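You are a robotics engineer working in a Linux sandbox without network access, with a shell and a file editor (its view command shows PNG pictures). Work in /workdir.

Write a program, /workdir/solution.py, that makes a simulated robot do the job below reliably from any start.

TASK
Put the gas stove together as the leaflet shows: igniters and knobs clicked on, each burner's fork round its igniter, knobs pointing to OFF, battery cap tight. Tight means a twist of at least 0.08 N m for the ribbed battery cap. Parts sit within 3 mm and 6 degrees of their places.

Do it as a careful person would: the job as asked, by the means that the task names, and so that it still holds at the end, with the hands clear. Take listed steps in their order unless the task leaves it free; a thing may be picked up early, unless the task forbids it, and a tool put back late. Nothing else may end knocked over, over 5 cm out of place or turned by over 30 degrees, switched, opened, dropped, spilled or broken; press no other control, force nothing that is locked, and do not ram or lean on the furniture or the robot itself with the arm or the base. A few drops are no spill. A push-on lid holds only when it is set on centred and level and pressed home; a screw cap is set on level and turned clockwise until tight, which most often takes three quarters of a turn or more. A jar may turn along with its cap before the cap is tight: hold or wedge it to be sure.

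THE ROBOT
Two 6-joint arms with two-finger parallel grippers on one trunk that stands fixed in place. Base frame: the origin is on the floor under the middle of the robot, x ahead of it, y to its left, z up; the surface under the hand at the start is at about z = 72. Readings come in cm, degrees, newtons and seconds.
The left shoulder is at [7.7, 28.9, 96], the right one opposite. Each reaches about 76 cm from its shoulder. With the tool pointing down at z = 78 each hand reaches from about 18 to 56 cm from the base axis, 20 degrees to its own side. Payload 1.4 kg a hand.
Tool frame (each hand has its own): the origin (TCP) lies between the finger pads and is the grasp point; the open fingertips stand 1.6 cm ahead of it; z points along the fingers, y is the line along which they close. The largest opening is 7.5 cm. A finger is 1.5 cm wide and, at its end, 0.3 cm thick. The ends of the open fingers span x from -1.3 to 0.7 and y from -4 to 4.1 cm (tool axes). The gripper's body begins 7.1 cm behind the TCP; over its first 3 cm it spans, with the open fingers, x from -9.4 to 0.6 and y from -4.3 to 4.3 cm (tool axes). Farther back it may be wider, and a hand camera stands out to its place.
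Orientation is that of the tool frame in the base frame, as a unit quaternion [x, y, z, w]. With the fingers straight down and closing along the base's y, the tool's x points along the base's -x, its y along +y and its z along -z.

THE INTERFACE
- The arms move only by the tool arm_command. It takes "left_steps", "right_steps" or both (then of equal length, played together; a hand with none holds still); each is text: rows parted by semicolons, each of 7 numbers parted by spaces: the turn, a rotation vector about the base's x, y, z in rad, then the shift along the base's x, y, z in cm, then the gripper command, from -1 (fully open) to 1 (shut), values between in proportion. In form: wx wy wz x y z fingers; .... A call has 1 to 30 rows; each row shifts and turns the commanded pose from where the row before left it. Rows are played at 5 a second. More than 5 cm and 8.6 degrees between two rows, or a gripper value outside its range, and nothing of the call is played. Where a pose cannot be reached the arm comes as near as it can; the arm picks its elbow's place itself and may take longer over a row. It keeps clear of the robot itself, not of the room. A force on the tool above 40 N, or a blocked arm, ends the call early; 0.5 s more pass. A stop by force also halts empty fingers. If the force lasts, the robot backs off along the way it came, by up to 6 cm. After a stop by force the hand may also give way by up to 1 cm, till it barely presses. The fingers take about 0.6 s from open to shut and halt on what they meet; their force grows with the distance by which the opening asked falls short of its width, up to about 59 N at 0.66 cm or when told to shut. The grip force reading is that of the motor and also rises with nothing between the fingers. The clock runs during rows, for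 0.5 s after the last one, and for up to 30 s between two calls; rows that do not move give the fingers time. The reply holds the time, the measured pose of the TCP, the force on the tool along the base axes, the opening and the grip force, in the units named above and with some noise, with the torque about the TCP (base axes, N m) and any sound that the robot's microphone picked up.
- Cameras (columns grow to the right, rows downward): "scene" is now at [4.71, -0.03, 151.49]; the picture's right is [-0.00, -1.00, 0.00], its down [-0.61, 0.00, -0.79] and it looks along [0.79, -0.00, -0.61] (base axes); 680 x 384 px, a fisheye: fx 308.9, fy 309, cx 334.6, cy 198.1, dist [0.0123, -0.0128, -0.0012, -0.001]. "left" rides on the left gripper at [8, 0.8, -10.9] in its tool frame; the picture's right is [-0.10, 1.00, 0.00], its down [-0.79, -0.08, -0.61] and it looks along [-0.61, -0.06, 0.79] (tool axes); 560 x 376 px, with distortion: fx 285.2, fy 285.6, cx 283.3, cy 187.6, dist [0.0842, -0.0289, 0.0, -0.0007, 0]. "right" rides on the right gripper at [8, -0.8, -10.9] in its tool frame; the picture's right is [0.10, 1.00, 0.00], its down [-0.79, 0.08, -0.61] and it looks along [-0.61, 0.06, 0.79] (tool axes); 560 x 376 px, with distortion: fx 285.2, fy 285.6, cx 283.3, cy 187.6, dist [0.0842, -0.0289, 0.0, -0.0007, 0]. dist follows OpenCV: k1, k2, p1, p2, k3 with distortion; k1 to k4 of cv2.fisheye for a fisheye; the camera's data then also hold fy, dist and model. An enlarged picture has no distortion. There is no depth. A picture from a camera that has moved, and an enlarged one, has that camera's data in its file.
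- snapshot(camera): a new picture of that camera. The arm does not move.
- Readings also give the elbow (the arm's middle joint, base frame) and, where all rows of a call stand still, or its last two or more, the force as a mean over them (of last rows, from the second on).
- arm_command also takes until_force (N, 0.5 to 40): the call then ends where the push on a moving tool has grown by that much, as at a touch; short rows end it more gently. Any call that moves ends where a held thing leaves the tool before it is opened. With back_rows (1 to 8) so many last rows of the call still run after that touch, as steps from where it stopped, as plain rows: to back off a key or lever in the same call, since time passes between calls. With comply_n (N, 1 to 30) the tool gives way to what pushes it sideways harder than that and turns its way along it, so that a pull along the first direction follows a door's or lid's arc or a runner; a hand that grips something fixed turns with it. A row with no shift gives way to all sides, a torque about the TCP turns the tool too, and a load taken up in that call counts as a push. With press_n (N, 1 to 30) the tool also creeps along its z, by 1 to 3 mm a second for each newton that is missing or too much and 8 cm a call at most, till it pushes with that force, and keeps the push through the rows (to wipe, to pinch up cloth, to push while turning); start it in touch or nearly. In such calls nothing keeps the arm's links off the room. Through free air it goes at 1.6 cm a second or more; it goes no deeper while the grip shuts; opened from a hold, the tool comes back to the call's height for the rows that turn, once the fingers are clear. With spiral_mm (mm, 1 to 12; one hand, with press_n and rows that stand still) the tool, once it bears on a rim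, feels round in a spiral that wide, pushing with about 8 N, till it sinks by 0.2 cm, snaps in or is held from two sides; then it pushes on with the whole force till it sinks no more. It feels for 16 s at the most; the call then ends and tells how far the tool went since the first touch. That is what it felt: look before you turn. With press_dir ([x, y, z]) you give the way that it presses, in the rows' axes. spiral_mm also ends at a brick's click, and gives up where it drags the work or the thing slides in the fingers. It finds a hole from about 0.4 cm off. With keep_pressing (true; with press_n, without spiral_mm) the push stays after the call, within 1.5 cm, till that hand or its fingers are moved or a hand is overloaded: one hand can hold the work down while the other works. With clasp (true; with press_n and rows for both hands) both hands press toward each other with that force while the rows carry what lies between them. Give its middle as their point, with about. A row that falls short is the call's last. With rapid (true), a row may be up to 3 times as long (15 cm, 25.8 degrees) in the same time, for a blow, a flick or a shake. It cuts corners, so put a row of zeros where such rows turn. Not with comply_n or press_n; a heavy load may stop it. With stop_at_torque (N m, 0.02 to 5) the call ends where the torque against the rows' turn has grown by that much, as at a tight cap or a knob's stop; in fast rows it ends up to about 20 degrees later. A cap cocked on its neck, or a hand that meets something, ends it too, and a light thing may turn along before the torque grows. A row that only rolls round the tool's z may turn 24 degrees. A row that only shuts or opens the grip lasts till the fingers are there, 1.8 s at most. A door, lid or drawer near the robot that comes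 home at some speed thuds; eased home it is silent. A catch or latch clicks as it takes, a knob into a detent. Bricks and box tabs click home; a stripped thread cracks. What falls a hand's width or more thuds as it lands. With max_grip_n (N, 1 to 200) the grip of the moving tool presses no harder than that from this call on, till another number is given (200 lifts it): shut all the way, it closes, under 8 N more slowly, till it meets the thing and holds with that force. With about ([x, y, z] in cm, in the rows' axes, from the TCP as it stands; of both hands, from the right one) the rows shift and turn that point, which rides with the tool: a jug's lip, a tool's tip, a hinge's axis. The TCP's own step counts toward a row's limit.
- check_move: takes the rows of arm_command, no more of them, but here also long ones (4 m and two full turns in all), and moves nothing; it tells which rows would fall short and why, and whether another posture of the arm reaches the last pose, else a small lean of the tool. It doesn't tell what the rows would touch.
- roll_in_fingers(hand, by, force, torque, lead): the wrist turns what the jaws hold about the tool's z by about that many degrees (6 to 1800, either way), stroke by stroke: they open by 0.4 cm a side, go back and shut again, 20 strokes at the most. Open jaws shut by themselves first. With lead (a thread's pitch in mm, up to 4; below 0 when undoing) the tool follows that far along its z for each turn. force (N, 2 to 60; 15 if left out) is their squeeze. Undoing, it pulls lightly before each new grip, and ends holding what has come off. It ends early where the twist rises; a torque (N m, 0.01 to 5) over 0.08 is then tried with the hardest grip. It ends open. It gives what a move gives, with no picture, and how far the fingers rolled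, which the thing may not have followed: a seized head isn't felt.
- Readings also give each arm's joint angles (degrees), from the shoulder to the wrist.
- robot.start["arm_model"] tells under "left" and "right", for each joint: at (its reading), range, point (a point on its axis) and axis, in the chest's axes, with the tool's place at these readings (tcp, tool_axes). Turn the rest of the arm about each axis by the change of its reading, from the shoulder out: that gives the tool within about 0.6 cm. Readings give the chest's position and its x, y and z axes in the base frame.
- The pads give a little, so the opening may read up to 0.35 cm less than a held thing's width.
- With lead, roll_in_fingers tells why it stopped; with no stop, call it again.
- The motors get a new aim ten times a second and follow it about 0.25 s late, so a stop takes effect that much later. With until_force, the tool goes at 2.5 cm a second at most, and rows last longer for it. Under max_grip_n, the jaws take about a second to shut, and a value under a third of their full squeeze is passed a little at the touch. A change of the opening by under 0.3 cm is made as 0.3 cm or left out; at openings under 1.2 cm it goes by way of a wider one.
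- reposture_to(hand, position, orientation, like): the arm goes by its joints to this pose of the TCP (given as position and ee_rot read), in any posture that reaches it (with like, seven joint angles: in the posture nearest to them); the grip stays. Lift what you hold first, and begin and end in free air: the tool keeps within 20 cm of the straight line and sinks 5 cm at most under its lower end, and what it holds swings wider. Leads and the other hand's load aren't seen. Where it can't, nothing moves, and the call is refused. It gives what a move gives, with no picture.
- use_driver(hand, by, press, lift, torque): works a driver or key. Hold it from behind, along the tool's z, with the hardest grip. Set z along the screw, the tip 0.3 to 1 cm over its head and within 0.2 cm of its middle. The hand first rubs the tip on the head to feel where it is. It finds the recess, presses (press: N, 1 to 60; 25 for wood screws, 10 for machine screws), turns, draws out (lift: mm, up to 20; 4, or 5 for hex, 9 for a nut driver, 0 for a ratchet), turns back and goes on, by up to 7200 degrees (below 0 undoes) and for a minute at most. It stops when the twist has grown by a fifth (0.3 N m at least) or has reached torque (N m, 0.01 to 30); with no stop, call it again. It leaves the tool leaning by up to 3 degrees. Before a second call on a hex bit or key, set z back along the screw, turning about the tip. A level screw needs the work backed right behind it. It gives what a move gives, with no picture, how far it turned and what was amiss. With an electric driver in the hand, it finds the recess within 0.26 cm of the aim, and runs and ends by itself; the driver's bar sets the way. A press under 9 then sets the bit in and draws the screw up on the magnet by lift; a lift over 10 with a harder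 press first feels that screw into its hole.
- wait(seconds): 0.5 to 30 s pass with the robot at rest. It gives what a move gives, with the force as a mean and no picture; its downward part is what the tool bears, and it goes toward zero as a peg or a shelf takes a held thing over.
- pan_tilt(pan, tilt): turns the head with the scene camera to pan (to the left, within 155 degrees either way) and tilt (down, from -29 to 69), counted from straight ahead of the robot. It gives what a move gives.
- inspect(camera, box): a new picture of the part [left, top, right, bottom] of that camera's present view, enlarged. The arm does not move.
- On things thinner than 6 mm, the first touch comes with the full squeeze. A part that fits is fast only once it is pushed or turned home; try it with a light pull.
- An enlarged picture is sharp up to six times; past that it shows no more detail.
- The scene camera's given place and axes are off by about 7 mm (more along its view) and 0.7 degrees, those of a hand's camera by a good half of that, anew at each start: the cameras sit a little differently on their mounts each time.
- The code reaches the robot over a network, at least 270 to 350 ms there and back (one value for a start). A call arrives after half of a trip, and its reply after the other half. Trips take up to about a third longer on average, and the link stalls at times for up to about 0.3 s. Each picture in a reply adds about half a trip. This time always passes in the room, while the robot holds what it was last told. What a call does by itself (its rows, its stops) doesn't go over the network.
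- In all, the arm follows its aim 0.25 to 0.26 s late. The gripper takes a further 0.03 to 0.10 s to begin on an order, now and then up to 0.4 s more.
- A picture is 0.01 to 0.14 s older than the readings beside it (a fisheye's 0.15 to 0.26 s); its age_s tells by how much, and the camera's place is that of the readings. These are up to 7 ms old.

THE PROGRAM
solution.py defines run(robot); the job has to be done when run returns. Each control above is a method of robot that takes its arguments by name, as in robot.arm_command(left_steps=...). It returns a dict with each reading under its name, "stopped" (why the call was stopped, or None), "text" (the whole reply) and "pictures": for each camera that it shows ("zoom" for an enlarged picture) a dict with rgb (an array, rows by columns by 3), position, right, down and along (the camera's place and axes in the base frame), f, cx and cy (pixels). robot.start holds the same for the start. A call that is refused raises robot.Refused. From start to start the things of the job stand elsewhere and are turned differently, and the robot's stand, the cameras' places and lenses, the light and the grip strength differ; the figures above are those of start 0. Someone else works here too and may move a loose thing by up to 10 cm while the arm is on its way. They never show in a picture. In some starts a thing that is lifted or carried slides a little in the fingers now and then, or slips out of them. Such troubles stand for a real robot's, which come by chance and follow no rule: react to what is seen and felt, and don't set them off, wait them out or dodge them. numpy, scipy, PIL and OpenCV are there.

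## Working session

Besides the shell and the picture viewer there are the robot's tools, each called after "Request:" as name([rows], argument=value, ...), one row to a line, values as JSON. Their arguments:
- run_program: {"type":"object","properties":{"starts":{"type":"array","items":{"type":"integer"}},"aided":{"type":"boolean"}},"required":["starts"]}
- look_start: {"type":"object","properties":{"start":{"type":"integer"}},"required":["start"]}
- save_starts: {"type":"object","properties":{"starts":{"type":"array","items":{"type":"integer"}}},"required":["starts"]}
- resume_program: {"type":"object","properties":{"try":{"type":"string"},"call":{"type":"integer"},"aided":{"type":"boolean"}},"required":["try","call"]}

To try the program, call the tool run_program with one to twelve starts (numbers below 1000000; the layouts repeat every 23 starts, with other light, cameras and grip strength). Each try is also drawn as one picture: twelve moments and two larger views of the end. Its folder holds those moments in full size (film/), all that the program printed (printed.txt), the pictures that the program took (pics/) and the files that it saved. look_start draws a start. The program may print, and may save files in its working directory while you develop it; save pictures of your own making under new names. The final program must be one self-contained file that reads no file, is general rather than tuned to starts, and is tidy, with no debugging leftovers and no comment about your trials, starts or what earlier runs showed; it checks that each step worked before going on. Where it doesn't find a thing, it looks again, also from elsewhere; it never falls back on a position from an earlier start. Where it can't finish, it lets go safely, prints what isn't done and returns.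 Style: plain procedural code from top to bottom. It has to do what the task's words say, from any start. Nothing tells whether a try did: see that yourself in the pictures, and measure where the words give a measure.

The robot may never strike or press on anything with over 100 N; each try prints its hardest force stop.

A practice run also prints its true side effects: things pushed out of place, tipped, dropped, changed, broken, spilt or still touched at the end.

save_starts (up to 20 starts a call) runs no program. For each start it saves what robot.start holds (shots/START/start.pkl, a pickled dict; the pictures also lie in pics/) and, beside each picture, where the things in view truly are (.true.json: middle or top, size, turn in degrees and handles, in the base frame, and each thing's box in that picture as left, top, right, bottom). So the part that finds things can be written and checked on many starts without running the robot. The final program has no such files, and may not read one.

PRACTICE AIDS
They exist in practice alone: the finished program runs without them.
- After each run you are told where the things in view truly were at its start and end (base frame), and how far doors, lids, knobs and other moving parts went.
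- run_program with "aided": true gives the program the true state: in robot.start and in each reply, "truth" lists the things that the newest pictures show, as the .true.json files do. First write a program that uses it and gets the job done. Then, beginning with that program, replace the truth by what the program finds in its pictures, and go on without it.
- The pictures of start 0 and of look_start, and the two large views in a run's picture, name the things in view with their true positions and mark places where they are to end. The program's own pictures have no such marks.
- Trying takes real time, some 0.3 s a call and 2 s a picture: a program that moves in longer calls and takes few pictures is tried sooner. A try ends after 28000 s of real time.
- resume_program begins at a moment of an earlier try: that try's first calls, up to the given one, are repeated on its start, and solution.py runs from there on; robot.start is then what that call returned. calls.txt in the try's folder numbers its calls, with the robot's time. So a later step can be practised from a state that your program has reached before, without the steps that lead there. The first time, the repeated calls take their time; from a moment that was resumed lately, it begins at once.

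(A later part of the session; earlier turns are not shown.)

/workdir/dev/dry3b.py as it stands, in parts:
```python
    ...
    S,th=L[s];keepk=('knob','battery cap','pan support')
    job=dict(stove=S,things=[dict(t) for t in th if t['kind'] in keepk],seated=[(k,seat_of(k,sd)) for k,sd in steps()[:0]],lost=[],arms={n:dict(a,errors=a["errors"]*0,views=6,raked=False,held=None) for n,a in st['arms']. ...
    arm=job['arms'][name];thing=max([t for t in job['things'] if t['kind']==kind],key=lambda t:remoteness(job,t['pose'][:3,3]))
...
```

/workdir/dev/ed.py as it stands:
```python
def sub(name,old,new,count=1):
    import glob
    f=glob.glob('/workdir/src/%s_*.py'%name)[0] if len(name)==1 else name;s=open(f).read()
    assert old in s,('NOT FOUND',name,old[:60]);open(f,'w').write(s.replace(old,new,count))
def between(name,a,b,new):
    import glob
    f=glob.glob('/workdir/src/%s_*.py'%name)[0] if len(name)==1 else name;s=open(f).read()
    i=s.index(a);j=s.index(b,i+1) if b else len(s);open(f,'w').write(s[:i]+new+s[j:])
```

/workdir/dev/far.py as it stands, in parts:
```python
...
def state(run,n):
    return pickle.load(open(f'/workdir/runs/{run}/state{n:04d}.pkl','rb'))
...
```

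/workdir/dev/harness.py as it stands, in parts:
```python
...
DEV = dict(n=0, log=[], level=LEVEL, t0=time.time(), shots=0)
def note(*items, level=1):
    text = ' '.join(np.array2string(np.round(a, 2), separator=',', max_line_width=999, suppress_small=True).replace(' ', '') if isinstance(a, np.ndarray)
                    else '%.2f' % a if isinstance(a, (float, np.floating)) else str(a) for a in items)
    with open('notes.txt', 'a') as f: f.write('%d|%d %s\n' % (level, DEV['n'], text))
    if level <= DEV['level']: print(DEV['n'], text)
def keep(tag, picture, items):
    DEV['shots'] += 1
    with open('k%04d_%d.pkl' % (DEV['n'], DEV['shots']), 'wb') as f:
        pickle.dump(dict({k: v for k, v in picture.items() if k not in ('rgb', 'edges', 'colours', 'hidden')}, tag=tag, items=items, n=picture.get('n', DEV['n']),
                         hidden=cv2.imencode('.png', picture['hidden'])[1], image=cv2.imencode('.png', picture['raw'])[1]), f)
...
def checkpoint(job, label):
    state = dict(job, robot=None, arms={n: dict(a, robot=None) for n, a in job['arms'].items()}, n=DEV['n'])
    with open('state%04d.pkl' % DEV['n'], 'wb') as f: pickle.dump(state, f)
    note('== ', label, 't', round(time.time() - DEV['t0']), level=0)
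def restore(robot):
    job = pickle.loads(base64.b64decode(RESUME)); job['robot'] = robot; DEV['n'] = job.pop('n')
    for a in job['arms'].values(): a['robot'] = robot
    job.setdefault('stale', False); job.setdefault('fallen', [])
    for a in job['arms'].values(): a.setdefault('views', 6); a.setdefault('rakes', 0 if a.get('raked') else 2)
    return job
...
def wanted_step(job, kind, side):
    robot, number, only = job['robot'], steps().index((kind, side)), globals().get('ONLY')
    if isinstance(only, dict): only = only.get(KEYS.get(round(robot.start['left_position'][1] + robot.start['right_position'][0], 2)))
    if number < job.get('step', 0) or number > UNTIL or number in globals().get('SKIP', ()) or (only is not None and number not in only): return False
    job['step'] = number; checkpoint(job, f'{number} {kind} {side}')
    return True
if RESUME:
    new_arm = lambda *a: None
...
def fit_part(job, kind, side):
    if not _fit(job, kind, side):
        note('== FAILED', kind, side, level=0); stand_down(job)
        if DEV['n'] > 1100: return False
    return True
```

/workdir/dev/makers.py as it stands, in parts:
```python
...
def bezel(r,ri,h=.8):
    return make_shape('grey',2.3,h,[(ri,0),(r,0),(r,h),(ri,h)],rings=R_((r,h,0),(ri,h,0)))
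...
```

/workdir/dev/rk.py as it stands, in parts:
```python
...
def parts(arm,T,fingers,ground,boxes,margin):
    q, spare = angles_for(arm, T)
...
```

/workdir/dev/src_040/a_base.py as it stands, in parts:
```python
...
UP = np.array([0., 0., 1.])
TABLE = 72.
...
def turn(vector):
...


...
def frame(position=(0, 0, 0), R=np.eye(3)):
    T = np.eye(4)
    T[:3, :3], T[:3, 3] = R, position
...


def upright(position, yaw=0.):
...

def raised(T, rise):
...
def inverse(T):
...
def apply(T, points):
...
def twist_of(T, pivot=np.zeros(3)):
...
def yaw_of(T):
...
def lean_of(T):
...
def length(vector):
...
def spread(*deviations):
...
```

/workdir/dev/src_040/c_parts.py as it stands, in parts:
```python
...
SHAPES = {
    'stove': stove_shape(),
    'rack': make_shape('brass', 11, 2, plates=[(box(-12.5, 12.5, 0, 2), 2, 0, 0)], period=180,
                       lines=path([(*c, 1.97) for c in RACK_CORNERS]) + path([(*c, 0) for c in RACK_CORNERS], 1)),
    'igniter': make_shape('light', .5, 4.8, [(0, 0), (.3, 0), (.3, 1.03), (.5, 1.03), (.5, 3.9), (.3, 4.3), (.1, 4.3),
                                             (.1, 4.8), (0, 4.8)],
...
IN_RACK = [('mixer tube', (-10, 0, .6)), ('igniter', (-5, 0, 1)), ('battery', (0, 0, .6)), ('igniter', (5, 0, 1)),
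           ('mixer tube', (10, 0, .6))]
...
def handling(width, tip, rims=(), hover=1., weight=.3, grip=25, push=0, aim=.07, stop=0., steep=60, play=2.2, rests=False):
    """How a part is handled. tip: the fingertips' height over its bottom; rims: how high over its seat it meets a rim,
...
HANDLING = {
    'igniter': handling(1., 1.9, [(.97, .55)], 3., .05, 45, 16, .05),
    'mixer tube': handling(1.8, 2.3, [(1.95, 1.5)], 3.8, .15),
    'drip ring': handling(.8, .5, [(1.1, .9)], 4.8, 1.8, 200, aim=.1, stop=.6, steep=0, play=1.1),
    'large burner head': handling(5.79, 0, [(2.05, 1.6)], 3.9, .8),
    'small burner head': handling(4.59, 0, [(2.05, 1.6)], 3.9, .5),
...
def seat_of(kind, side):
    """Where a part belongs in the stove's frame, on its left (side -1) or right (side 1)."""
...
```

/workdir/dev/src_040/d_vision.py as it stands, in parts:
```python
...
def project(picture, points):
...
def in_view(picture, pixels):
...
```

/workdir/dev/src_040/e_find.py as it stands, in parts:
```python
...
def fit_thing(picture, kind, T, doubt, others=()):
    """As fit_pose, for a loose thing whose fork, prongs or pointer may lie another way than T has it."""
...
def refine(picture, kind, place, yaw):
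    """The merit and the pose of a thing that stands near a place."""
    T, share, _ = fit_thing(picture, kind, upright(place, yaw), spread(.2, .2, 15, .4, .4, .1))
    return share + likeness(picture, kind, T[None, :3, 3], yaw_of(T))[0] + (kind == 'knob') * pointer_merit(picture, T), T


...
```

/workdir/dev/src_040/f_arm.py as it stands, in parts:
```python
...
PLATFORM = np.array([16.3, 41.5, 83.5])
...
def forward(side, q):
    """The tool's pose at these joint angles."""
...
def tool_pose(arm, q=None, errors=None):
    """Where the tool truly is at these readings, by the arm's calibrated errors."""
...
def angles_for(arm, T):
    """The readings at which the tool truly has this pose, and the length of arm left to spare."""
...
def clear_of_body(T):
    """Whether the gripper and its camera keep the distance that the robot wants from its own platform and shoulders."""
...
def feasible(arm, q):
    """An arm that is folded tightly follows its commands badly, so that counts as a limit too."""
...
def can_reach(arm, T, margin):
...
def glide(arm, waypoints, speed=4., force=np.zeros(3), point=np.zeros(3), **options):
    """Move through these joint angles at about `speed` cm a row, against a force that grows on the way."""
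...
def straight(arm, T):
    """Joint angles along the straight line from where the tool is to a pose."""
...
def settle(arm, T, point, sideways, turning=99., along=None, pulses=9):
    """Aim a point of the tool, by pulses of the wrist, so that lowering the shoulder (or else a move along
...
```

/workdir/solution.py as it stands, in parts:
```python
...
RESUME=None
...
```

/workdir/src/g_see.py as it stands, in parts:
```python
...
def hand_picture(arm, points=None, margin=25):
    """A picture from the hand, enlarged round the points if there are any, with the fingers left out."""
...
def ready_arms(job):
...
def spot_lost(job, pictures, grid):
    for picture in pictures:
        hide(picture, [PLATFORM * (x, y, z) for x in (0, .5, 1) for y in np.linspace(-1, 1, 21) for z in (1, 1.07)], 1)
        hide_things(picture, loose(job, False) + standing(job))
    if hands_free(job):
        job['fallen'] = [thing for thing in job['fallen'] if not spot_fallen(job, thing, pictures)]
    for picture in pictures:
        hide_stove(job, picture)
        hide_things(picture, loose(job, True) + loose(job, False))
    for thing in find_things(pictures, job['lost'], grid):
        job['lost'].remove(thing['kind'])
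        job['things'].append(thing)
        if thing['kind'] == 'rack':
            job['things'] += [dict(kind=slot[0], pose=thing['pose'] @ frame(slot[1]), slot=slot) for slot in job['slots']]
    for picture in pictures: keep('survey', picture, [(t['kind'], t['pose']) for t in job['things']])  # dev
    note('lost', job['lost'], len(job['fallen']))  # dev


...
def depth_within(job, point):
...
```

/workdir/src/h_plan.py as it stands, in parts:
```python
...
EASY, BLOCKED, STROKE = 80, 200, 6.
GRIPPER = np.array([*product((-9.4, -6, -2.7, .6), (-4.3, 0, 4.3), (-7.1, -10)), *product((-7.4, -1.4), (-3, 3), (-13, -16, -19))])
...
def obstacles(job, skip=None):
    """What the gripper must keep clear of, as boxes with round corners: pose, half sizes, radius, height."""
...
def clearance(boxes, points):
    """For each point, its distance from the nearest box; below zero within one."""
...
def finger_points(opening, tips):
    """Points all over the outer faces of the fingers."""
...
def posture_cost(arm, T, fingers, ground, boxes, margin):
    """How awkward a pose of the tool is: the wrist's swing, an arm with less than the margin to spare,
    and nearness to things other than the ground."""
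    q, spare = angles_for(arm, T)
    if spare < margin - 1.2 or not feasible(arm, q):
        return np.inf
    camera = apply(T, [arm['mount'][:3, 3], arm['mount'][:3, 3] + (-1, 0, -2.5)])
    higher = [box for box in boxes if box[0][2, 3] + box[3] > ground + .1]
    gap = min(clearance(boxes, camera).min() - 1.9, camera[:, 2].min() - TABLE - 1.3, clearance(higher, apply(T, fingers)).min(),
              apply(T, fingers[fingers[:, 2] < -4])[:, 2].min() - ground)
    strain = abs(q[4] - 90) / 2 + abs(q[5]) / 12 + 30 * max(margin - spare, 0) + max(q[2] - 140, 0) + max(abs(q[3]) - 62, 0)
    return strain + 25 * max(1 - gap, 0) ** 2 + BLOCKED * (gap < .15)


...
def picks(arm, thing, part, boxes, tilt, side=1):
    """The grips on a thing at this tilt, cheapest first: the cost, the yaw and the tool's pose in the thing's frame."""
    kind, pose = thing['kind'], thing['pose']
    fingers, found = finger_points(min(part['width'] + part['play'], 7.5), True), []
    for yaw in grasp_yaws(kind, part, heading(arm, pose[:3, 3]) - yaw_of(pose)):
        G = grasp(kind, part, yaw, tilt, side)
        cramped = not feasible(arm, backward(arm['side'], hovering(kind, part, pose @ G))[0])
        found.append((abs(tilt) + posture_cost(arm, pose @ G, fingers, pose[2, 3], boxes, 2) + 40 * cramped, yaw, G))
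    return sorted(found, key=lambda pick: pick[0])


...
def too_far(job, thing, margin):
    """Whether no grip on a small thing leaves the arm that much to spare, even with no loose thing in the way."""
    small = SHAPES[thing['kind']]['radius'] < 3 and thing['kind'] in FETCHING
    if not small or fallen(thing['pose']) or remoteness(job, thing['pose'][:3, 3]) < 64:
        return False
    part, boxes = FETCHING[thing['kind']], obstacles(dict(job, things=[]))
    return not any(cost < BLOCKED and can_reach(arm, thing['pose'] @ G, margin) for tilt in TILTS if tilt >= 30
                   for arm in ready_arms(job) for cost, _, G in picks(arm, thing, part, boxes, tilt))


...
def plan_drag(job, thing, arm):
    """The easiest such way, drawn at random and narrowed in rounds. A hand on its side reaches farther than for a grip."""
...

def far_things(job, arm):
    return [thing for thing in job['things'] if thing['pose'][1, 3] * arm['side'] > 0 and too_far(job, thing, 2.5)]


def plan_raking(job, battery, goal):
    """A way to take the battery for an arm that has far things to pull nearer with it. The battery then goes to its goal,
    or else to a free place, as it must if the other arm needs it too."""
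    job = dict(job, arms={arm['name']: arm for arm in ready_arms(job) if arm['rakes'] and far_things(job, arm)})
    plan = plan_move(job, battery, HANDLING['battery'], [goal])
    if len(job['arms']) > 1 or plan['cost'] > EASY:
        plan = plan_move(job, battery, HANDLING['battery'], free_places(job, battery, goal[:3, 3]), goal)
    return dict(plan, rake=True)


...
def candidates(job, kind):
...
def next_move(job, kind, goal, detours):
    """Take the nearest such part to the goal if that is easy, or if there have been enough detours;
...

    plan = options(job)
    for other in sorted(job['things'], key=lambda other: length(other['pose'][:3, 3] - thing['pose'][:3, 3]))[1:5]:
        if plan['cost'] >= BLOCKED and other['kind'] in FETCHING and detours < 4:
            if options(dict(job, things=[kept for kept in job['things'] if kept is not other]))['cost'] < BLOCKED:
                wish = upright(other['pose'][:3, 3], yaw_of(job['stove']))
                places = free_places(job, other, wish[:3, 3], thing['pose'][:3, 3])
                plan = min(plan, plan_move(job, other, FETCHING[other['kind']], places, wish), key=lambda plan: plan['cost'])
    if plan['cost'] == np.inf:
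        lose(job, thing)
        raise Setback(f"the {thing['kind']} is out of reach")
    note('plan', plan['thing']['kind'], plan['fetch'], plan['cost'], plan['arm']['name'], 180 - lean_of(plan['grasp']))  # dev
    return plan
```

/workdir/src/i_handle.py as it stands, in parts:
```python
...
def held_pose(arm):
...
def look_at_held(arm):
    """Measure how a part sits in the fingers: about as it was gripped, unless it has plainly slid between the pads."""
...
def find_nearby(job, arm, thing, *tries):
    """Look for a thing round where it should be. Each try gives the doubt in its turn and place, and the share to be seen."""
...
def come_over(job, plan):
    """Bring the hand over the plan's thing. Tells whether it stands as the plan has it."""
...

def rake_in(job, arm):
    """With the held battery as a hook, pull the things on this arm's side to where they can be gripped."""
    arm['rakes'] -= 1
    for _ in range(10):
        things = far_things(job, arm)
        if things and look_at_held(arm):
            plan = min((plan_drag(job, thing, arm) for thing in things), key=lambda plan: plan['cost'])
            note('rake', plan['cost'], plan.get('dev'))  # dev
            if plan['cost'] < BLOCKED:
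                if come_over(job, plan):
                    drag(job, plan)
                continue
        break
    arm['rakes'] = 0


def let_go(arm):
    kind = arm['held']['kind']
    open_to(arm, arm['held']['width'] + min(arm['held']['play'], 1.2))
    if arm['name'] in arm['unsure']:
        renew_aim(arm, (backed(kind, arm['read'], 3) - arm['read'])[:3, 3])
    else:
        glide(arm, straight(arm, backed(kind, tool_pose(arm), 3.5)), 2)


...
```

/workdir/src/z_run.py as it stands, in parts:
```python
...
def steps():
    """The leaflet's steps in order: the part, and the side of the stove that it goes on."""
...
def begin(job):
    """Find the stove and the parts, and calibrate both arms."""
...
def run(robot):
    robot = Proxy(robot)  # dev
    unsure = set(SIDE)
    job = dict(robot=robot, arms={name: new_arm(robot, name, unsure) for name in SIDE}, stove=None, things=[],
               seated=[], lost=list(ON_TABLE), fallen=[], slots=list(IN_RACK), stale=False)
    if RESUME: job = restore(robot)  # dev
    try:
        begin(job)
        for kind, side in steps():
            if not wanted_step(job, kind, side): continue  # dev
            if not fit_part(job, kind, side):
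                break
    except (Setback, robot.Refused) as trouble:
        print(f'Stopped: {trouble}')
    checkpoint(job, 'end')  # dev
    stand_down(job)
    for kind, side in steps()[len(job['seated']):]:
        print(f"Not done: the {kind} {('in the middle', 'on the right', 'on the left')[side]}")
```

```bash
cd /workdir; cp -r src dev/src_042; grep -h "sighting rack" runs/0{35,37,38,39,40,41,42}*/notes.txt | grep True | awk '{print $4}' | sort -n | tr '\n' ' '; echo; grep -h " plan " runs/0{35,37,38,39,40,41,42}*/notes.txt | awk '{for(i=1;i<=NF;i++) if ($i=="True"||$i=="False") print $(i+1)}' | sort -n | tail -22 | tr '\n' ' '; cd dev; python - <<'E'
from ed import *
sub('g',"for y in np.linspace(-1, 1, 21) for z in (1, 1.07)]","for y in np.linspace(-1.03, 1.03, 21) for z in (1, 1.04)]")
sub('e','''    """The merit and the pose of a thing that stands near a place."""
    T, share, _ = fit_thing(picture, kind, upright(place, yaw), spread(.2, .2, 15, .4, .4, .1))
''','''    """The merit and the pose of a thing that stands near a place. Only its ends tell where the rack stands along its length."""
    T, share, _ = fit_thing(picture, kind, upright(place, yaw), spread(.2, .2, 15, .4, .4, .1))
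    if kind == 'rack':
        corners = in_view(picture, project(picture, apply(T, list(product((-12.5, 12.5), (-2, 2), (2,))))))
        share -= .3 * (not corners.reshape(2, 2).any(1).all())
''')
sub('h','''    """How awkward a pose of the tool is: the wrist's swing, an arm with less than the margin to spare,
    and nearness to things other than the ground."""''','''    """How awkward a pose of the tool is: the wrist's swing, an arm with less than the margin to spare,
    nearness to things other than the ground, and the robot's platform in the camera's line of sight."""''')
sub('h',"    return strain + 25 * max(1 - gap, 0) ** 2 + BLOCKED * (gap < .15)","""    sight = length(np.maximum(np.abs(apply(T, np.linspace(arm['mount'][:3, 3], (0, 0, 5), 12))) - PLATFORM, 0)).min()
    return strain + 25 * max(1 - gap, 0) ** 2 + BLOCKED * (gap < .15) + 20 * max(2.5 - sight, 0)""")
between('h',"def far_things","def plan_raking",'''def cramped(job, thing):
    """Whether a thing is a bezel that lies so near the stove, the rack or the robot that no grip gets at it."""
    boxes = obstacles(dict(job, things=candidates(job, 'rack')))
    return thing['kind'] == 'bezel' and not any(picks(arm, thing, HANDLING['bezel'], boxes, tilt)[0][0] < BLOCKED
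                                                for tilt in TILTS for arm in ready_arms(job))


def plan_slide(job, thing, arm):
    """The easiest way to slide a cramped bezel into the open, with the held rod set upright into its hole."""
    boxes, hook, place = obstacles(job, thing), arm['held']['in_hand'], thing['pose'][:3, 3]
    hand, best = np.vstack([finger_points(1.4, True), GRIPPER]), dict(cost=np.inf)
    for pull in [turn(UP * yaw) @ (far, 0, 0) for far in (7, 10, 13) for yaw in range(0, 360, 10)]:
        room = clearance(boxes, place + np.outer(np.linspace(.2, 1, 9), pull)).min() - SHAPES['bezel']['radius']
        if room < .5 or depth_within(job, place + pull) < 1 or cramped(job, dict(thing, pose=frame(.75 * pull) @ thing['pose'])):
            continue
        for start in [upright((*place[:2], TABLE + .25), yaw) @ inverse(hook) for yaw in range(0, 360, 10)]:
            cost = length(pull) - 5 * min(room, 2) + sum(posture_cost(arm, T, hand, TABLE, boxes, 1.5) for T in (start, frame(pull) @ start))
            if cost < best['cost']:
                best = dict(cost=cost, thing=thing, arm=arm, pull=pull, grasp=inverse(thing['pose']) @ start, part=handling(0, 0))
    return best


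def awkward_things(job, arm):
    """The things on this arm's side that must be pulled somewhere else before they can be gripped."""
    return [thing for thing in job['things']
            if thing['pose'][1, 3] * arm['side'] > 0 and (too_far(job, thing, 2.5) or cramped(job, thing))]


''')
sub('h',"if arm['rakes'] and far_things(job, arm)","if arm['rakes'] and awkward_things(job, arm)")
sub('h','''for an arm that has far things to pull nearer with it. The battery''','''for an arm that has awkward things to pull with it. The battery''')
sub('h',"    if plan['cost'] == np.inf:\n        lose","    if plan['cost'] > 2 * BLOCKED:\n        lose")
s=open('/workdir/src/h_plan.py').read().replace("        cramped = not feasible","        folded = not feasible").replace("40 * cramped","40 * folded");open('/workdir/src/h_plan.py','w').write(s)
between('i',"def rake_in","def let_go",'''def slide(job, plan):
    """Set the held rod into the plan's bezel, slide it along the table, and look where it has gone."""
    arm, thing = plan['arm'], plan['thing']
    start = thing['pose'] @ plan['grasp']
    settle(arm, start, arm['held']['in_hand'][:3, 3], .2, along=UP, pulses=4)
    for goal in (start, frame(plan['pull']) @ start):
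        glide(arm, straight(arm, goal), .7)
        note('slide', twist_of(tool_pose(arm) @ inverse(goal), held_pose(arm)[:3, 3]), arm['force'])  # dev
        keep('hook', hand_picture(arm), [(thing['kind'], thing['pose'])])  # dev
    thing['pose'] = frame(.9 * plan['pull']) @ thing['pose']
    glide(arm, straight(arm, raised(tool_pose(arm), 5)), 1.5)
    find_nearby(job, arm, thing, (0, .7, .6), (0, 2.5, .6))


def rake_in(job, arm):
    """With the held battery as a hook, pull the things on this arm's side to where they can be gripped."""
    arm['rakes'] -= 1
    for _ in range(10):
        things = awkward_things(job, arm)
        if things and look_at_held(arm):
            ways = [(plan_slide(job, thing, arm), slide) if cramped(job, thing) else (plan_drag(job, thing, arm), drag) for thing in things]
            plan, pull = min(ways, key=lambda way: way[0]['cost'])
            note('rake', plan['cost'], plan.get('dev'), plan.get('pull'))  # dev
            if plan['cost'] < BLOCKED:
                if come_over(job, plan):
                    pull(job, plan)
                continue
        break
    arm['rakes'] = 0


''')
between('z',"    if RESUME","    except (Setback, robot.Refused)",'''    if RESUME: job = restore(robot)  # dev
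    todo = steps()
    try:
        begin(job)
        while todo:
            # Bezels and battery belong to one step of the leaflet; the battery goes first where it must free a bezel.
            if todo[0][0] == 'bezel' and any(cramped(job, thing) for thing in job['things']):
                todo.sort(key=lambda step: step[0] != 'battery')
            if not wanted_step(job, *todo[0]): todo.pop(0); continue  # dev
            if not fit_part(job, *todo[0]):
                break
            todo.pop(0)
''')
sub('z',"for kind, side in steps()[len(job['seated']):]:","for kind, side in todo:")
sub('/workdir/dev/harness.py',"    if number < job.get('step', 0) or","    done = job.setdefault('done', set(range(job.get('step', 0))))\n    if number in done or")
sub('/workdir/dev/harness.py',"checkpoint(job, f'{number} {kind} {side}')","checkpoint(job, f'{number} {kind} {side}'); done.add(number)")
sub('/workdir/dev/harness.py',"        if DEV['n'] > 1100: return False\n","        return False\n")
E
cat > l10d.py <<'E'
from rk import *
job=state('042_start125',930);job0=state('042_start125',53)
R=upright((20.5,41.4,72),92)
rack=[dict(kind='rack',pose=R)]+[dict(kind=s[0],pose=R@frame(s[1]),slot=s) for s in IN_RACK]
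job0['things']+=rack
for kind,side in steps()[:4]:
    p=next_move(job0,kind,job0['stove']@seat_of(kind,side),0);T=p['thing']['pose']@p['grasp'];arm=p['arm']
    print(kind,p['thing']['pose'][:2,3].round(),round(p['cost']),arm['name'],p['fetch'],round(180-lean_of(p['grasp'])),angles_for(arm,T)[0].round(),(T@arm['mount'])[:3,3].round(1))
    job0['things']=[t for t in job0['things'] if t is not p['thing']];job0['seated'].append((kind,p['end']))
job['things']+=[rack[0],rack[3]]
for a in job['arms'].values(): a['rakes']=2
t=time.time();print([(t['kind'],cramped(job,t)) for t in job['things']],time.time()-t)
p=next_move(job,'battery',job['stove']@seat_of('battery',0),0);arm=p['arm'];T=p['thing']['pose']@p['grasp']
print(round(p['cost']),arm['name'],p['fetch'],'rake' in p,round(180-lean_of(p['grasp'])),angles_for(arm,T)[0].round(),(T@arm['mount'])[:3,3].round(1))
arm['held']=dict(HANDLING['battery'],kind='battery',in_hand=inverse(p['grasp']));job['things']=[t for t in job['things'] if t is not p['thing']]
th=awkward_things(job,arm);t=time.time();d=plan_slide(job,th[0],arm);print(len(th),d['cost'],d.get('pull'),time.time()-t)
S=th[0]['pose']@d['grasp'];hand=np.vstack([finger_points(1.4, True), GRIPPER])
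for T in (raised(S,3),S,frame(d['pull'])@S): print(parts(arm,T,hand,72,obstacles(job,th[0]),1.5),(T@arm['mount'])[:3,3].round(1),feasible(arm,angles_for(arm,T)[0]))
E
python l10d.py
```

```text
1.02 1.03 1.06 1.10 1.14 1.16 1.43 1.47 1.48 1.48 1.48 1.50 1.51 1.51 1.52 1.52 1.52 1.52 1.52 1.53 1.53 1.53 1.53 1.53 1.54 1.59 1.64 1.65 1.69 1.70 1.70 1.71 1.71 1.71 
373.66 384.69 387.77 396.30 402.10 406.48 433.08 434.25 434.46 434.73 435.33 436.57 446.39 446.39 454.13 454.13 455.65 457.93 459.94 460.63 464.84 815.38 igniter [20. 46.] 3 left False 0 [-55.  18. 139.  21.  89.  21.] [18.2 38.9 87.3]
igniter [21. 36.] 51 left False 12 [-28.  21. 140.  29.  88.   3.] [16.1 34.1 88.7]
mixer tube [20. 51.] 2 left False 0 [-58.  25. 127.  26.  89.  -4.] [15.4 45.3 87.3]
mixer tube [21. 31.] 56 left False 12 [  1.  19. 144.  28.  91. -16.] [16.1 33.3 88.7]
[('pan support', False), ('pan support', False), ('battery cap', False), ('knob', False), ('knob', False), ('bezel', True), ('rack', False), ('battery', False)] 0.4472947120666504
11 left False True 0 [-47.  10. 147.  22.  89.  29.] [18.3 34.  88.4]
1 inf None 4.474095821380615
Traceback (most recent call last):
  File "/workdir/dev/l10d.py", line 17, in <module>
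    S=th[0]['pose']@d['grasp'];hand=np.vstack([finger_points(1.4, True), GRIPPER])
                    ~^^^^^^^^^
KeyError: 'grasp'
```

```bash
cd /workdir; grep " plan " runs/0{35,37,38,39,40,41,42}*/notes.txt | awk '{for(i=1;i<=NF;i++) if (($i=="True"||$i=="False") && $(i+1)>200) print}' | grep -v start125 | cut -c6-90 | head -20; cd dev; cat >> l10e.py <<'E'
exec(open('l10d.py').read().split("th=awkward")[0].replace("steps()[:4]","steps()[:0]"))
th=awkward_things(job,arm)[0];boxes=obstacles(job,th);place=th['pose'][:3,3];hook=arm['held']['in_hand']
for yaw in range(250,320,10):
    pull=turn(UP*yaw)@(10,0,0);print(yaw,round(clearance(boxes, place + np.outer(np.linspace(.2, 1, 9), pull)).min()-2.3,1),round(depth_within(job,place+pull),1),cramped(job,dict(th,pose=frame(.75*pull)@th['pose'])))
hand=np.vstack([finger_points(1.4, True), GRIPPER])
for lean in (0,10,20):
  for yaw in range(-90,91,15):
    S=frame((*place[:2],72.25),turn((0,lean,0))@turn(UP*(yaw-yaw_of(inverse(hook))+180)))@inverse(hook);q,sp=angles_for(arm,S)
    print(lean,yaw,feasible(arm,q),clear_of_body(forward(1,q)),q.round(),parts(arm,S,hand,72,boxes,1.5)[0],round(min(999,posture_cost(arm,S,hand,72,boxes,1.5))))
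E
python l10e.py
```

```text
038_start0/notes.txt:1|192 plan igniter True 359.12 left 114.89
038_start0/notes.txt:1|209 plan igniter True 358.35 left 114.42
038_start0/notes.txt:1|224 plan igniter True 373.66 left 115.07
038_start0/notes.txt:1|239 plan igniter True 387.77 left 115.47
038_start0/notes.txt:1|254 plan igniter True 384.69 left 115.73
038_start0/notes.txt:1|264 plan igniter True 396.30 left 116.38
038_start0/notes.txt:1|266 plan igniter True 406.48 left 122.58
038_start0/notes.txt:1|278 plan igniter True 402.10 left 123.01
038_start0/notes.txt:1|290 plan igniter True 435.33 left 122.98
038_start0/notes.txt:1|302 plan igniter True 446.39 left 123.92
038_start0/notes.txt:1|308 plan igniter True 446.39 left 123.92
038_start0/notes.txt:1|310 plan igniter True 815.38 left 145.66
038_start5/notes.txt:1|280 plan mixer tube True 255.83 left 60.12
038_start5/notes.txt:1|301 plan mixer tube True 255.79 left 60.12
038_start5/notes.txt:1|322 plan mixer tube True 255.81 left 60.19
038_start5/notes.txt:1|343 plan mixer tube True 255.87 left 60.34
038_start5/notes.txt:1|364 plan mixer tube True 255.85 left 60.31
038_start5/notes.txt:1|385 plan mixer tube True 256.05 left 60.52
038_start5/notes.txt:1|406 plan mixer tube True 255.81 left 60.18
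038_start5/notes.txt:1|412 plan mixer tube True 255.81 left 60.18
[('pan support', False), ('pan support', False), ('battery cap', False), ('knob', False), ('knob', False), ('bezel', True), ('rack', False), ('battery', False)] 0.4327046871185303
11 left False True 0 [-47.  10. 147.  22.  89.  29.] [18.3 34.  88.4]
250 4.3 -1.3 True
260 4.4 0.4 True
270 4.1 2.1 False
280 3.3 3.8 False
290 2.4 5.5 False
300 1.3 7.1 False
310 0.1 8.6 False
0 -90 False False [ 37.   2. 158.  19.  87. -55.] [35.77  9.99 14.76  4.13  9.47] 999
0 -75 False False [ 34.   3. 156.  19.  87. -43.] [35.02 11.22 14.76  3.19  9.47] 999
0 -60 False False [ 32.   5. 155.  19.  88. -31.] [34.44 12.37 14.76  2.6   9.47] 999
0 -45 False False [ 28.   5. 154.  20.  88. -19.] [34.04 12.76 14.76  2.31  9.47] 999
0 -30 False False [ 25.   6. 154.  20.  88.  -7.] [33.85 13.22 14.76  2.27  9.47] 999
0 -15 False False [ 22.   6. 154.  20.  88.   4.] [33.87 13.72 14.76  2.5   9.47] 999
0 0 False False [ 18.   5. 154.  19.  88.  16.] [34.1  14.29 14.76  2.68  9.47] 999
0 15 False False [ 15.   4. 155.  19.  88.  28.] [34.53 14.88 14.76  2.34  9.47] 999
0 30 False False [ 12.   3. 157.  19.  88.  40.] [35.14 14.74 14.76  2.26  9.47] 999
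0 45 False False [ 10.   1. 158.  19.  88.  52.] [35.92 13.9  14.76  2.45  9.47] 999
0 60 False False [  8.  -1. 161.  19.  88.  65.] [36.81 12.93 14.76  2.91  9.47] 999
0 75 False False [  7.  -3. 163.  20.  88.  79.] [37.79 11.87 14.76  3.66  9.47] 999
0 90 False False [  7.  -6. 165.  20.  88.  94.] [38.78 10.78 14.76  4.19  9.47] 999
10 -90 False False [ 30.  11. 149.  28.  82. -62.] [31.88  8.39 14.42  2.75  8.84] 999
10 -75 False False [ 29.  13. 147.  28.  83. -49.] [31.07  9.59 14.77  1.74  8.57] 999
10 -60 False False [ 26.  14. 145.  28.  83. -37.] [30.42 10.9  15.1   1.09  8.36] 999
10 -45 False False [ 24.  16. 144.  28.  84. -24.] [29.95 12.14 15.4   0.76  8.21] 999
10 -30 True True [ 21.  16. 144.  28.  84. -12.] [29.69 13.14 15.63  0.72  8.14] 35
10 -15 False False [ 18.  17. 143.  28.  85.   0.] [29.64 13.76 15.79  0.95  8.15] 999
10 0 True True [ 15.  17. 144.  28.  85.  13.] [29.8  14.03 15.86  1.17  8.24] 50
10 15 True True [ 12.  16. 145.  28.  86.  25.] [30.18 13.83 15.85  0.79  8.15] 51
10 30 True True [ 10.  15. 146.  28.  86.  37.] [30.75 13.22 15.74  0.71  8.14] 47
10 45 False False [  8.  13. 148.  28.  87.  50.] [31.48 12.39 15.54  0.89  8.21] 999
10 60 False False [  6.  11. 150.  28.  87.  64.] [32.35 11.43 15.28  1.4   8.36] 999
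10 75 False False [  5.   9. 152.  28.  87.  78.] [33.31 10.4  14.97  2.22  8.57] 999
10 90 False False [  5.   6. 155.  28.  87.  93.] [34.29  9.36 14.63  3.28  8.84] 999
20 -90 False False [ 26.  21. 139.  37.  79. -68.] [27.85  6.77 13.6   1.47  7.94] 999
20 -75 False False [ 24.  23. 137.  37.  79. -54.] [27.03  8.02 14.29  0.45  7.42] 999
20 -60 True True [ 23.  25. 135.  37.  80. -41.] [26.35  9.3  14.95 -0.2   7.  ] 244
20 -45 True True [ 20.  26. 134.  38.  81. -28.] [25.85 10.53 15.53 -0.56  6.7 ] 267
20 -30 True True [ 18.  27. 133.  38.  82. -15.] [25.55 11.54 15.99 -0.59  6.56] 269
20 -15 True True [ 16.  28. 133.  38.  83.  -3.] [25.45 12.22 16.31 -0.31  6.58] 247
20 0 True True [ 13.  28. 133.  38.  83.  10.] [25.58 12.48 16.45 -0.12  6.76] 240
20 15 True True [ 11.  27. 134.  37.  84.  23.] [25.92 12.3  16.42 -0.52  6.58] 266
20 30 True True [  9.  26. 135.  37.  85.  36.] [26.45 11.7  16.2  -0.61  6.56] 270
20 45 True True [  7.  25. 137.  37.  86.  49.] [27.15 10.88 15.82 -0.37  6.7 ] 253
20 60 True True [  5.  23. 139.  37.  86.  63.] [27.99  9.96 15.31  0.17  7.  ] 24
20 75 False False [  4.  20. 142.  37.  87.  77.] [28.91  8.99 14.69  0.67  7.42] 999
20 90 False False [  4.  18. 144.  37.  87.  92.] [29.87  8.04 14.01  1.86  7.94] 999
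```

```bash
cd /workdir/dev; python - <<'E'
from ed import *
between('h',"def plan_slide","def awkward_things",'''def plan_slide(job, thing, arm):
    """The easiest way to slide a cramped bezel into the open, with the held rod set into its hole."""
    boxes, hook, place = obstacles(job, thing), arm['held']['in_hand'], thing['pose'][:3, 3]
    hand, best = np.vstack([finger_points(1.4, True), GRIPPER]), dict(cost=np.inf)
    awkward = lambda T: posture_cost(arm, T, hand, TABLE, boxes, 1.5) + 50 * (not can_reach(arm, frame((-.5, 0, -.5)) @ T, 0))
    starts = [frame((*place[:2], TABLE + .25), turn((0, lean, 0)) @ turn(UP * yaw)) @ inverse(hook)
              for lean in (0, 6, 10, 13, 16) for yaw in range(0, 360, 10)]
    starts = sorted(starts, key=awkward)[:12]
    for pull in [turn(UP * yaw) @ (far, 0, 0) for far in (7, 10, 13) for yaw in range(0, 360, 10)]:
        room = clearance(boxes, place + np.outer(np.linspace(.2, 1, 9), pull)).min() - SHAPES['bezel']['radius']
        if room > .5 and depth_within(job, place + pull) > 1 and not cramped(job, dict(thing, pose=frame(.75 * pull) @ thing['pose'])):
            for start in starts:
                cost = length(pull) - 5 * min(room, 2) + np.mean([awkward(frame(share * pull) @ start) for share in (0, .3, .6, 1)])
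                if cost < best['cost']:
                    best = dict(cost=cost, thing=thing, arm=arm, pull=pull, grasp=inverse(thing['pose']) @ start, part=handling(0, 0))
    return best


''')
E
python l10d.py; cd ..; python dev/build.py --level 0 "ONLY={10:(0,1,2,3,13,14)}"; grep -n "KEYS" dev/harness.py
```

```text
igniter [20. 46.] 3 left False 0 [-55.  18. 139.  21.  89.  21.] [18.2 38.9 87.3]
igniter [21. 36.] 51 left False 12 [-28.  21. 140.  29.  88.   3.] [16.1 34.1 88.7]
mixer tube [20. 51.] 2 left False 0 [-58.  25. 127.  26.  89.  -4.] [15.4 45.3 87.3]
mixer tube [21. 31.] 56 left False 12 [  1.  19. 144.  28.  91. -16.] [16.1 33.3 88.7]
[('pan support', False), ('pan support', False), ('battery cap', False), ('knob', False), ('knob', False), ('bezel', True), ('rack', False), ('battery', False)] 0.43719005584716797
11 left False True 0 [-47.  10. 147.  22.  89.  29.] [18.3 34.  88.4]
1 15.367293109748218 [ 1.73648178 -9.84807753  0.        ] 5.456028699874878
(array([27.74, 14.81, 18.73,  2.8 , 10.7 ]), array([ 21.,  13., 139.,  39.,  83., -16.]), array([40.7, 39.3, 72. ]), array([-3. ,  2. , -0.9])) [17.4 28.9 92. ] True
(array([28.49, 12.43, 15.73,  0.25,  7.7 ]), array([ 21.,  20., 141.,  31.,  83., -16.]), array([40.7, 39.3, 72. ]), array([-4.4,  2.6, -2.5])) [17.4 28.9 89. ] True
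(array([22.38, 11.06, 15.73,  4.39,  7.7 ]), array([ 38.,  29., 125.,  36.,  80.,   1.]), array([40.7, 39.3, 72. ]), array([-0.5,  2.4, -2.9])) [19.2 19.  89. ] True
built 2196 lines
52:    if isinstance(only, dict): only = only.get(KEYS.get(round(robot.start['left_position'][1] + robot.start['right_position'][0], 2)))
```

```bash
cd /workdir; python dev/build.py --final && python - <<'E'
import re
L=open('/workdir/solution.py').read().splitlines()
print([ (i,len(l)) for i,l in enumerate(L,1) if len(l)>135])
E
python dev/build.py --level 0; tail -5 solution.py; grep -n "^ONLY" solution.py
```

```text
unused {'run'}
built 2062 lines
[(809, 136), (1436, 136), (1791, 140)]
built 2195 lines
def fit_part(job, kind, side):
    if not _fit(job, kind, side):
        note('== FAILED', kind, side, level=0); stand_down(job)
        return False
    return True
```

Request:
run_program(starts=[148,130,131,116])

```text
start 148: the program ran to its end; ended at 371 s after 158 calls; force stops 0; side effects: none; picture: runs/043_start148/film.png
truly, at the start (base frame, cm): cream gas stove middle [41.3, 38.2, 75.9], turned -94.0 degrees; brass mixer tube middle [20.7, 51.5, 74.6], turned -88.0 degrees; drip ring middle [24.4, 82.8, 72.9], turned -93.0 degrees; large burner head middle [43.9, 70.5, 73.4], turned -92.0 degrees; large flame ring middle [33.5, 66.8, 72.6], turned -88.0 degrees; large burner cap middle [24.3, 67.8, 72.7], turned -62.0 degrees; black pan support middle [46.4, 86.4, 74.4], turned -100.0 degrees; chrome knob bezel middle [21.2, 59.2, 72.4], turned -111.0 degrees; brass mixer tube middle [21.3, 31.5, 74.6], turned -88.0 degrees; drip ring middle [25.3, -8.4, 72.9], turned -99.0 degrees; small burner head middle [43.9, 9.8, 73.4], turned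 -80.0 degrees; small flame ring middle [29.5, 10.1, 72.6], turned -104.0 degrees; small burner cap middle [21.8, 13.6, 72.7], turned -108.0 degrees; black pan support middle [46.2, -3.8, 74.4], turned -96.0 degrees; chrome knob bezel middle [20.3, 24.0, 72.4], turned -83.0 degrees; green igniter battery middle [21.0, 41.5, 75.1], turned -88.0 degrees
truly, at the end (base frame, cm): cream gas stove middle [41.3, 38.2, 75.9], turned -94.0 degrees; brass mixer tube middle [20.7, 51.5, 74.6], turned -88.0 degrees; drip ring middle [24.4, 82.8, 72.9], turned -93.0 degrees; large burner head middle [43.9, 70.5, 73.4], turned -92.0 degrees; large flame ring middle [33.5, 66.8, 72.6], turned -88.0 degrees; large burner cap middle [24.3, 67.8, 72.7], turned -62.0 degrees; black pan support middle [46.4, 86.4, 74.4], turned -100.0 degrees; chrome knob bezel middle [21.2, 59.2, 72.4], turned -111.0 degrees; brass mixer tube middle [21.3, 31.5, 74.6], turned -88.0 degrees; drip ring middle [25.3, -8.4, 72.9], turned -99.0 degrees; small burner head middle [43.9, 9.8, 73.4], turned -80.0 degrees; small flame ring middle [29.5, 10.1, 72.6], turned -104.0 degrees; small burner cap middle [21.8, 13.6, 72.7], turned -108.0 degrees; black pan support middle [46.2, -3.8, 74.4], turned -96.0 degrees; chrome knob bezel middle [20.3, 24.0, 72.4], turned -83.0 degrees; green igniter battery middle [21.0, 41.5, 75.1], turned -88.0 degrees
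52 ==  0 igniter -1 t 260
Setback: no igniter is to be seen
73 SETBACK no igniter is to be seen
Setback: no igniter is to be seen
94 SETBACK no igniter is to be seen
Setback: no igniter is to be seen
115 SETBACK no igniter is to be seen
Setback: no igniter is to be seen
136 SETBACK no igniter is to be seen
Setback: no igniter is to be seen
157 SETBACK no igniter is to be seen
157 == FAILED igniter -1
158 ==  end t 570
Not done: the igniter on the left
Not done: the igniter on the right
Not done: the mixer tube on the left
Not done: the mixer tube on the right
Not done: the drip ring on the left
Not done: the drip ring on the right
Not done: the large burner head on the left
Not done: the small burner head on the right
Not done: the large flame ring on the left
Not done: the small flame ring on the right
Not done: the large burner cap on the left
Not done: the small burner cap on the right
Not done: the bezel on the left
Not done: the bezel on the right
Not done: the battery in the middle
Not done: the knob on the left
Not done: the knob on the right
Not done: the battery cap in the middle
Not done: the pan support on the left
Not done: the pan support on the right

start 130: the program ran to its end; ended at 1542 s after 746 calls; force stops 1, the hardest at 40 N; side effects: none; picture: runs/043_start130/film.png
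truly, at the start (base frame, cm): cream gas stove middle [58.7, 5.1, 75.9], turned -90.0 degrees; brass mixer tube middle [35.4, 17.6, 74.6], turned -78.0 degrees; drip ring middle [45.4, 49.6, 72.9], turned -79.0 degrees; large burner head middle [59.8, 31.6, 73.4], turned -84.0 degrees; large flame ring middle [50.6, 35.7, 72.6], turned -81.0 degrees; large burner cap middle [39.8, 33.3, 72.7], turned -74.0 degrees; black pan support middle [68.8, 50.5, 74.4], turned -104.0 degrees; chrome knob bezel middle [39.8, 25.3, 72.4], turned -94.0 degrees; brass mixer tube middle [39.7, -1.9, 74.6], turned -78.0 degrees; drip ring middle [42.9, -40.5, 72.9], turned -90.0 degrees; small burner head middle [61.3, -24.0, 73.4], turned -67.0 degrees; small flame ring middle [48.9, -23.2, 72.6], turned -79.0 degrees; small burner cap middle [40.8, -25.7, 72.7], turned -107.0 degrees; black pan support middle [61.1, -41.2, 74.4], turned -101.0 degrees; chrome knob bezel middle [35.8, -9.4, 72.4], turned -112.0 degrees; green igniter battery middle [37.5, 7.9, 75.1], turned -78.0 degrees
truly, at the end (base frame, cm): cream gas stove middle [58.7, 5.1, 75.9], turned -90.0 degrees; drip ring middle [62.0, 16.2, 78.0], turned -103.0 degrees; large burner head middle [61.3, 16.3, 78.6], turned -89.0 degrees; large flame ring middle [61.9, 16.3, 80.2], turned -102.0 degrees; large burner cap middle [61.9, 16.3, 81.0], turned -94.0 degrees; black pan support middle [62.1, 16.3, 80.6], turned -180.0 degrees; chrome knob bezel middle [50.3, 16.3, 78.6], turned -103.0 degrees; drip ring middle [62.4, -3.6, 78.0], turned -111.0 degrees; small burner head middle [61.4, -3.7, 78.6], turned -91.0 degrees; small flame ring middle [62.0, -3.7, 80.2], turned -63.0 degrees; small burner cap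 middle [62.0, -3.6, 81.0], turned -89.0 degrees; black pan support middle [62.2, -3.8, 80.6], turned 0.0 degrees; chrome knob bezel middle [50.4, -3.8, 78.6], turned -109.0 degrees; white igniter middle [58.4, 16.3, 78.2], turned -66.0 degrees; black stove knob middle [50.3, 16.2, 80.4], turned -90.0 degrees; white igniter middle [59.1, -3.7, 78.2], turned -97.0 degrees
38 ==  0 igniter -1 t 209
60 ==  1 igniter 1 t 288
92 ==  2 mixer tube -1 t 373
116 ==  3 mixer tube 1 t 448
140 ==  4 drip ring -1 t 521
169 ==  5 drip ring 1 t 614
189 ==  6 large burner head -1 t 675
226 ==  7 small burner head 1 t 779
254 ==  8 large flame ring -1 t 860
277 ==  9 small flame ring 1 t 914
298 ==  10 large burner cap -1 t 982
323 ==  11 small burner cap 1 t 1072
345 ==  12 bezel -1 t 1140
368 ==  13 bezel 1 t 1212
394 ==  14 battery 0 t 1290
421 ==  fetched t 1429
462 ==  15 knob -1 t 1587
481 ==  fetched t 1645
501 ==  16 knob 1 t 1712
518 ==  fetched t 1766
Setback: stopped in row 5 (right hand): the force on the tool passed its limit at 40 N (the readings are from after the stop); the commanded pose is now the measured one
544 SETBACK stopped in row 5 (right hand): the force on the tool passed its limit at 40 N (the readings are from after the stop); the commanded pose is now the measured one
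574 ==  17 battery cap 0 t 1923
588 ==  fetched t 1964
682 ==  18 pan support -1 t 2406
710 ==  19 pan support 1 t 2470
745 ==  end t 2550

start 131: the program ran to its end; ended at 1610 s after 813 calls; force stops 0; side effects: none; picture: runs/043_start131/film.png
truly, at the start (base frame, cm): cream gas stove middle [60.9, 5.6, 75.9], turned -100.0 degrees; brass mixer tube middle [38.8, 14.9, 74.6], turned -89.0 degrees; drip ring middle [43.1, 53.3, 72.9], turned -97.0 degrees; large burner head middle [56.7, 37.2, 73.4], turned -90.0 degrees; large flame ring middle [46.6, 37.6, 72.6], turned -91.0 degrees; large burner cap middle [37.7, 34.6, 72.7], turned -115.0 degrees; black pan support middle [68.0, 52.9, 74.4], turned -68.0 degrees; chrome knob bezel middle [35.4, 24.2, 72.4], turned -77.0 degrees; brass mixer tube middle [39.1, -5.1, 74.6], turned -89.0 degrees; drip ring middle [43.2, -42.2, 72.9], turned -92.0 degrees; small burner head middle [56.9, -23.9, 73.4], turned -79.0 degrees; small flame ring middle [48.0, -25.8, 72.6], turned -109.0 degrees; small burner cap middle [36.6, -23.0, 72.7], turned -77.0 degrees; black pan support middle [61.0, -39.9, 74.4], turned -96.0 degrees; chrome knob bezel middle [35.9, -15.4, 72.4], turned -108.0 degrees; green igniter battery middle [39.0, 4.9, 75.1], turned -89.0 degrees
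truly, at the end (base frame, cm): cream gas stove middle [60.9, 5.6, 75.9], turned -100.0 degrees; drip ring middle [66.4, 15.9, 78.0], turned -134.0 degrees; large burner head middle [65.5, 16.1, 78.6], turned -100.0 degrees; large flame ring middle [66.2, 15.9, 80.2], turned -115.0 degrees; large burner cap middle [66.3, 15.9, 81.0], turned -127.0 degrees; black pan support middle [66.3, 15.9, 80.6], turned -100.0 degrees; chrome knob bezel middle [54.7, 18.1, 78.6], turned -68.0 degrees; drip ring middle [62.8, -3.8, 78.0], turned -146.0 degrees; small burner head middle [62.0, -3.5, 78.6], turned -99.0 degrees; small flame ring middle [62.7, -3.7, 80.2], turned -89.0 degrees; small burner cap middle [62.7, -3.6, 81.0], turned -47.0 degrees; black pan support middle [62.6, -3.7, 80.6], turned -10.0 degrees; chrome knob bezel middle [51.0, -1.6, 78.6], turned -103.0 degrees; white igniter middle [62.6, 16.6, 78.2], turned -47.0 degrees; black stove knob middle [54.7, 18.1, 80.4], turned -100.0 degrees; white igniter middle [59.6, -3.1, 78.2], turned -134.0 degrees
38 ==  0 igniter -1 t 204
63 ==  1 igniter 1 t 296
88 ==  2 mixer tube -1 t 368
117 ==  3 mixer tube 1 t 451
149 ==  4 drip ring -1 t 546
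171 ==  5 drip ring 1 t 609
194 ==  6 large burner head -1 t 679
218 ==  7 small burner head 1 t 738
252 ==  8 large flame ring -1 t 823
277 ==  9 small flame ring 1 t 887
298 ==  10 large burner cap -1 t 940
328 ==  11 small burner cap 1 t 1039
353 ==  12 bezel -1 t 1113
373 ==  13 bezel 1 t 1169
397 ==  14 battery 0 t 1241
428 ==  fetched t 1368
481 ==  15 knob -1 t 1587
495 ==  fetched t 1631
531 ==  16 knob 1 t 1739
546 ==  fetched t 1791
573 ==  17 battery cap 0 t 1864
739 ==  18 pan support -1 t 2522
756 ==  fetched t 2556
788 ==  19 pan support 1 t 2636
812 ==  end t 2692

start 116: the program ran to its end; ended at 1570 s after 792 calls; force stops 0; side effects: none; picture: runs/043_start116/film.png
truly, at the start (base frame, cm): cream gas stove middle [62.5, 2.9, 75.9], turned -91.0 degrees; brass mixer tube middle [38.3, 13.1, 74.6], turned -74.0 degrees; drip ring middle [39.9, 48.6, 72.9], turned -92.0 degrees; large burner head middle [55.8, 35.7, 73.4], turned -80.0 degrees; large flame ring middle [46.2, 29.8, 72.6], turned -105.0 degrees; large burner cap middle [35.9, 36.1, 72.7], turned -111.0 degrees; black pan support middle [64.3, 51.0, 74.4], turned -96.0 degrees; chrome knob bezel middle [36.2, 20.5, 72.4], turned -107.0 degrees; brass mixer tube middle [43.8, -6.1, 74.6], turned -74.0 degrees; drip ring middle [42.9, -40.2, 72.9], turned -106.0 degrees; small flame ring middle [47.5, -25.1, 72.6], turned -119.0 degrees; small burner cap middle [39.7, -26.0, 72.7], turned -121.0 degrees; black pan support middle [62.3, -38.4, 74.4], turned -88.0 degrees; chrome knob bezel middle [37.8, -18.0, 72.4], turned -95.0 degrees; green igniter battery middle [41.0, 3.5, 75.1], turned -74.0 degrees; white igniter middle [39.6, 8.3, 75.4],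 turned -74.0 degrees
truly, at the end (base frame, cm): cream gas stove middle [62.5, 2.9, 75.9], turned -91.0 degrees; drip ring middle [66.2, 14.1, 78.0], turned -94.0 degrees; large burner head middle [65.4, 14.1, 78.6], turned -90.0 degrees; large flame ring middle [65.9, 14.1, 80.2], turned -120.0 degrees; large burner cap middle [65.9, 14.1, 81.0], turned -158.0 degrees; black pan support middle [66.1, 14.0, 80.6], turned 179.0 degrees; chrome knob bezel middle [54.3, 14.3, 78.6], turned -77.0 degrees; drip ring middle [65.9, -6.1, 78.0], turned -111.0 degrees; small burner head middle [65.1, -6.0, 78.6], turned -95.0 degrees; small flame ring middle [65.8, -6.2, 80.2], turned -104.0 degrees; small burner cap middle [65.8, -6.2, 81.0], turned -122.0 degrees; black pan support middle [65.8, -6.0, 80.6], turned -1.0 degrees; chrome knob bezel middle [53.9, -5.8, 78.6], turned -81.0 degrees; white igniter middle [62.4, 14.1, 78.2], turned -48.0 degrees; black stove knob middle [54.4, 14.2, 80.4], turned -92.0 degrees; white igniter middle [62.7, -5.9, 78.2], turned -54.0 degrees
38 ==  0 igniter -1 t 208
64 ==  1 igniter 1 t 298
94 ==  2 mixer tube -1 t 389
121 ==  3 mixer tube 1 t 461
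147 ==  4 drip ring -1 t 542
181 ==  5 drip ring 1 t 627
206 ==  6 large burner head -1 t 697
231 ==  7 small burner head 1 t 761
258 ==  8 large flame ring -1 t 832
281 ==  9 small flame ring 1 t 890
310 ==  10 large burner cap -1 t 970
333 ==  11 small burner cap 1 t 1053
361 ==  12 bezel -1 t 1140
389 ==  13 bezel 1 t 1228
Setback: the bezel has slid in the fingers
415 SETBACK the bezel has slid in the fingers
449 ==  14 battery 0 t 1404
496 ==  15 knob -1 t 1613
510 ==  fetched t 1654
543 ==  16 knob 1 t 1742
560 ==  fetched t 1806
588 ==  17 battery cap 0 t 1894
741 ==  18 pan support -1 t 2509
765 ==  19 pan support 1 t 2561
791 ==  end t 2624
```

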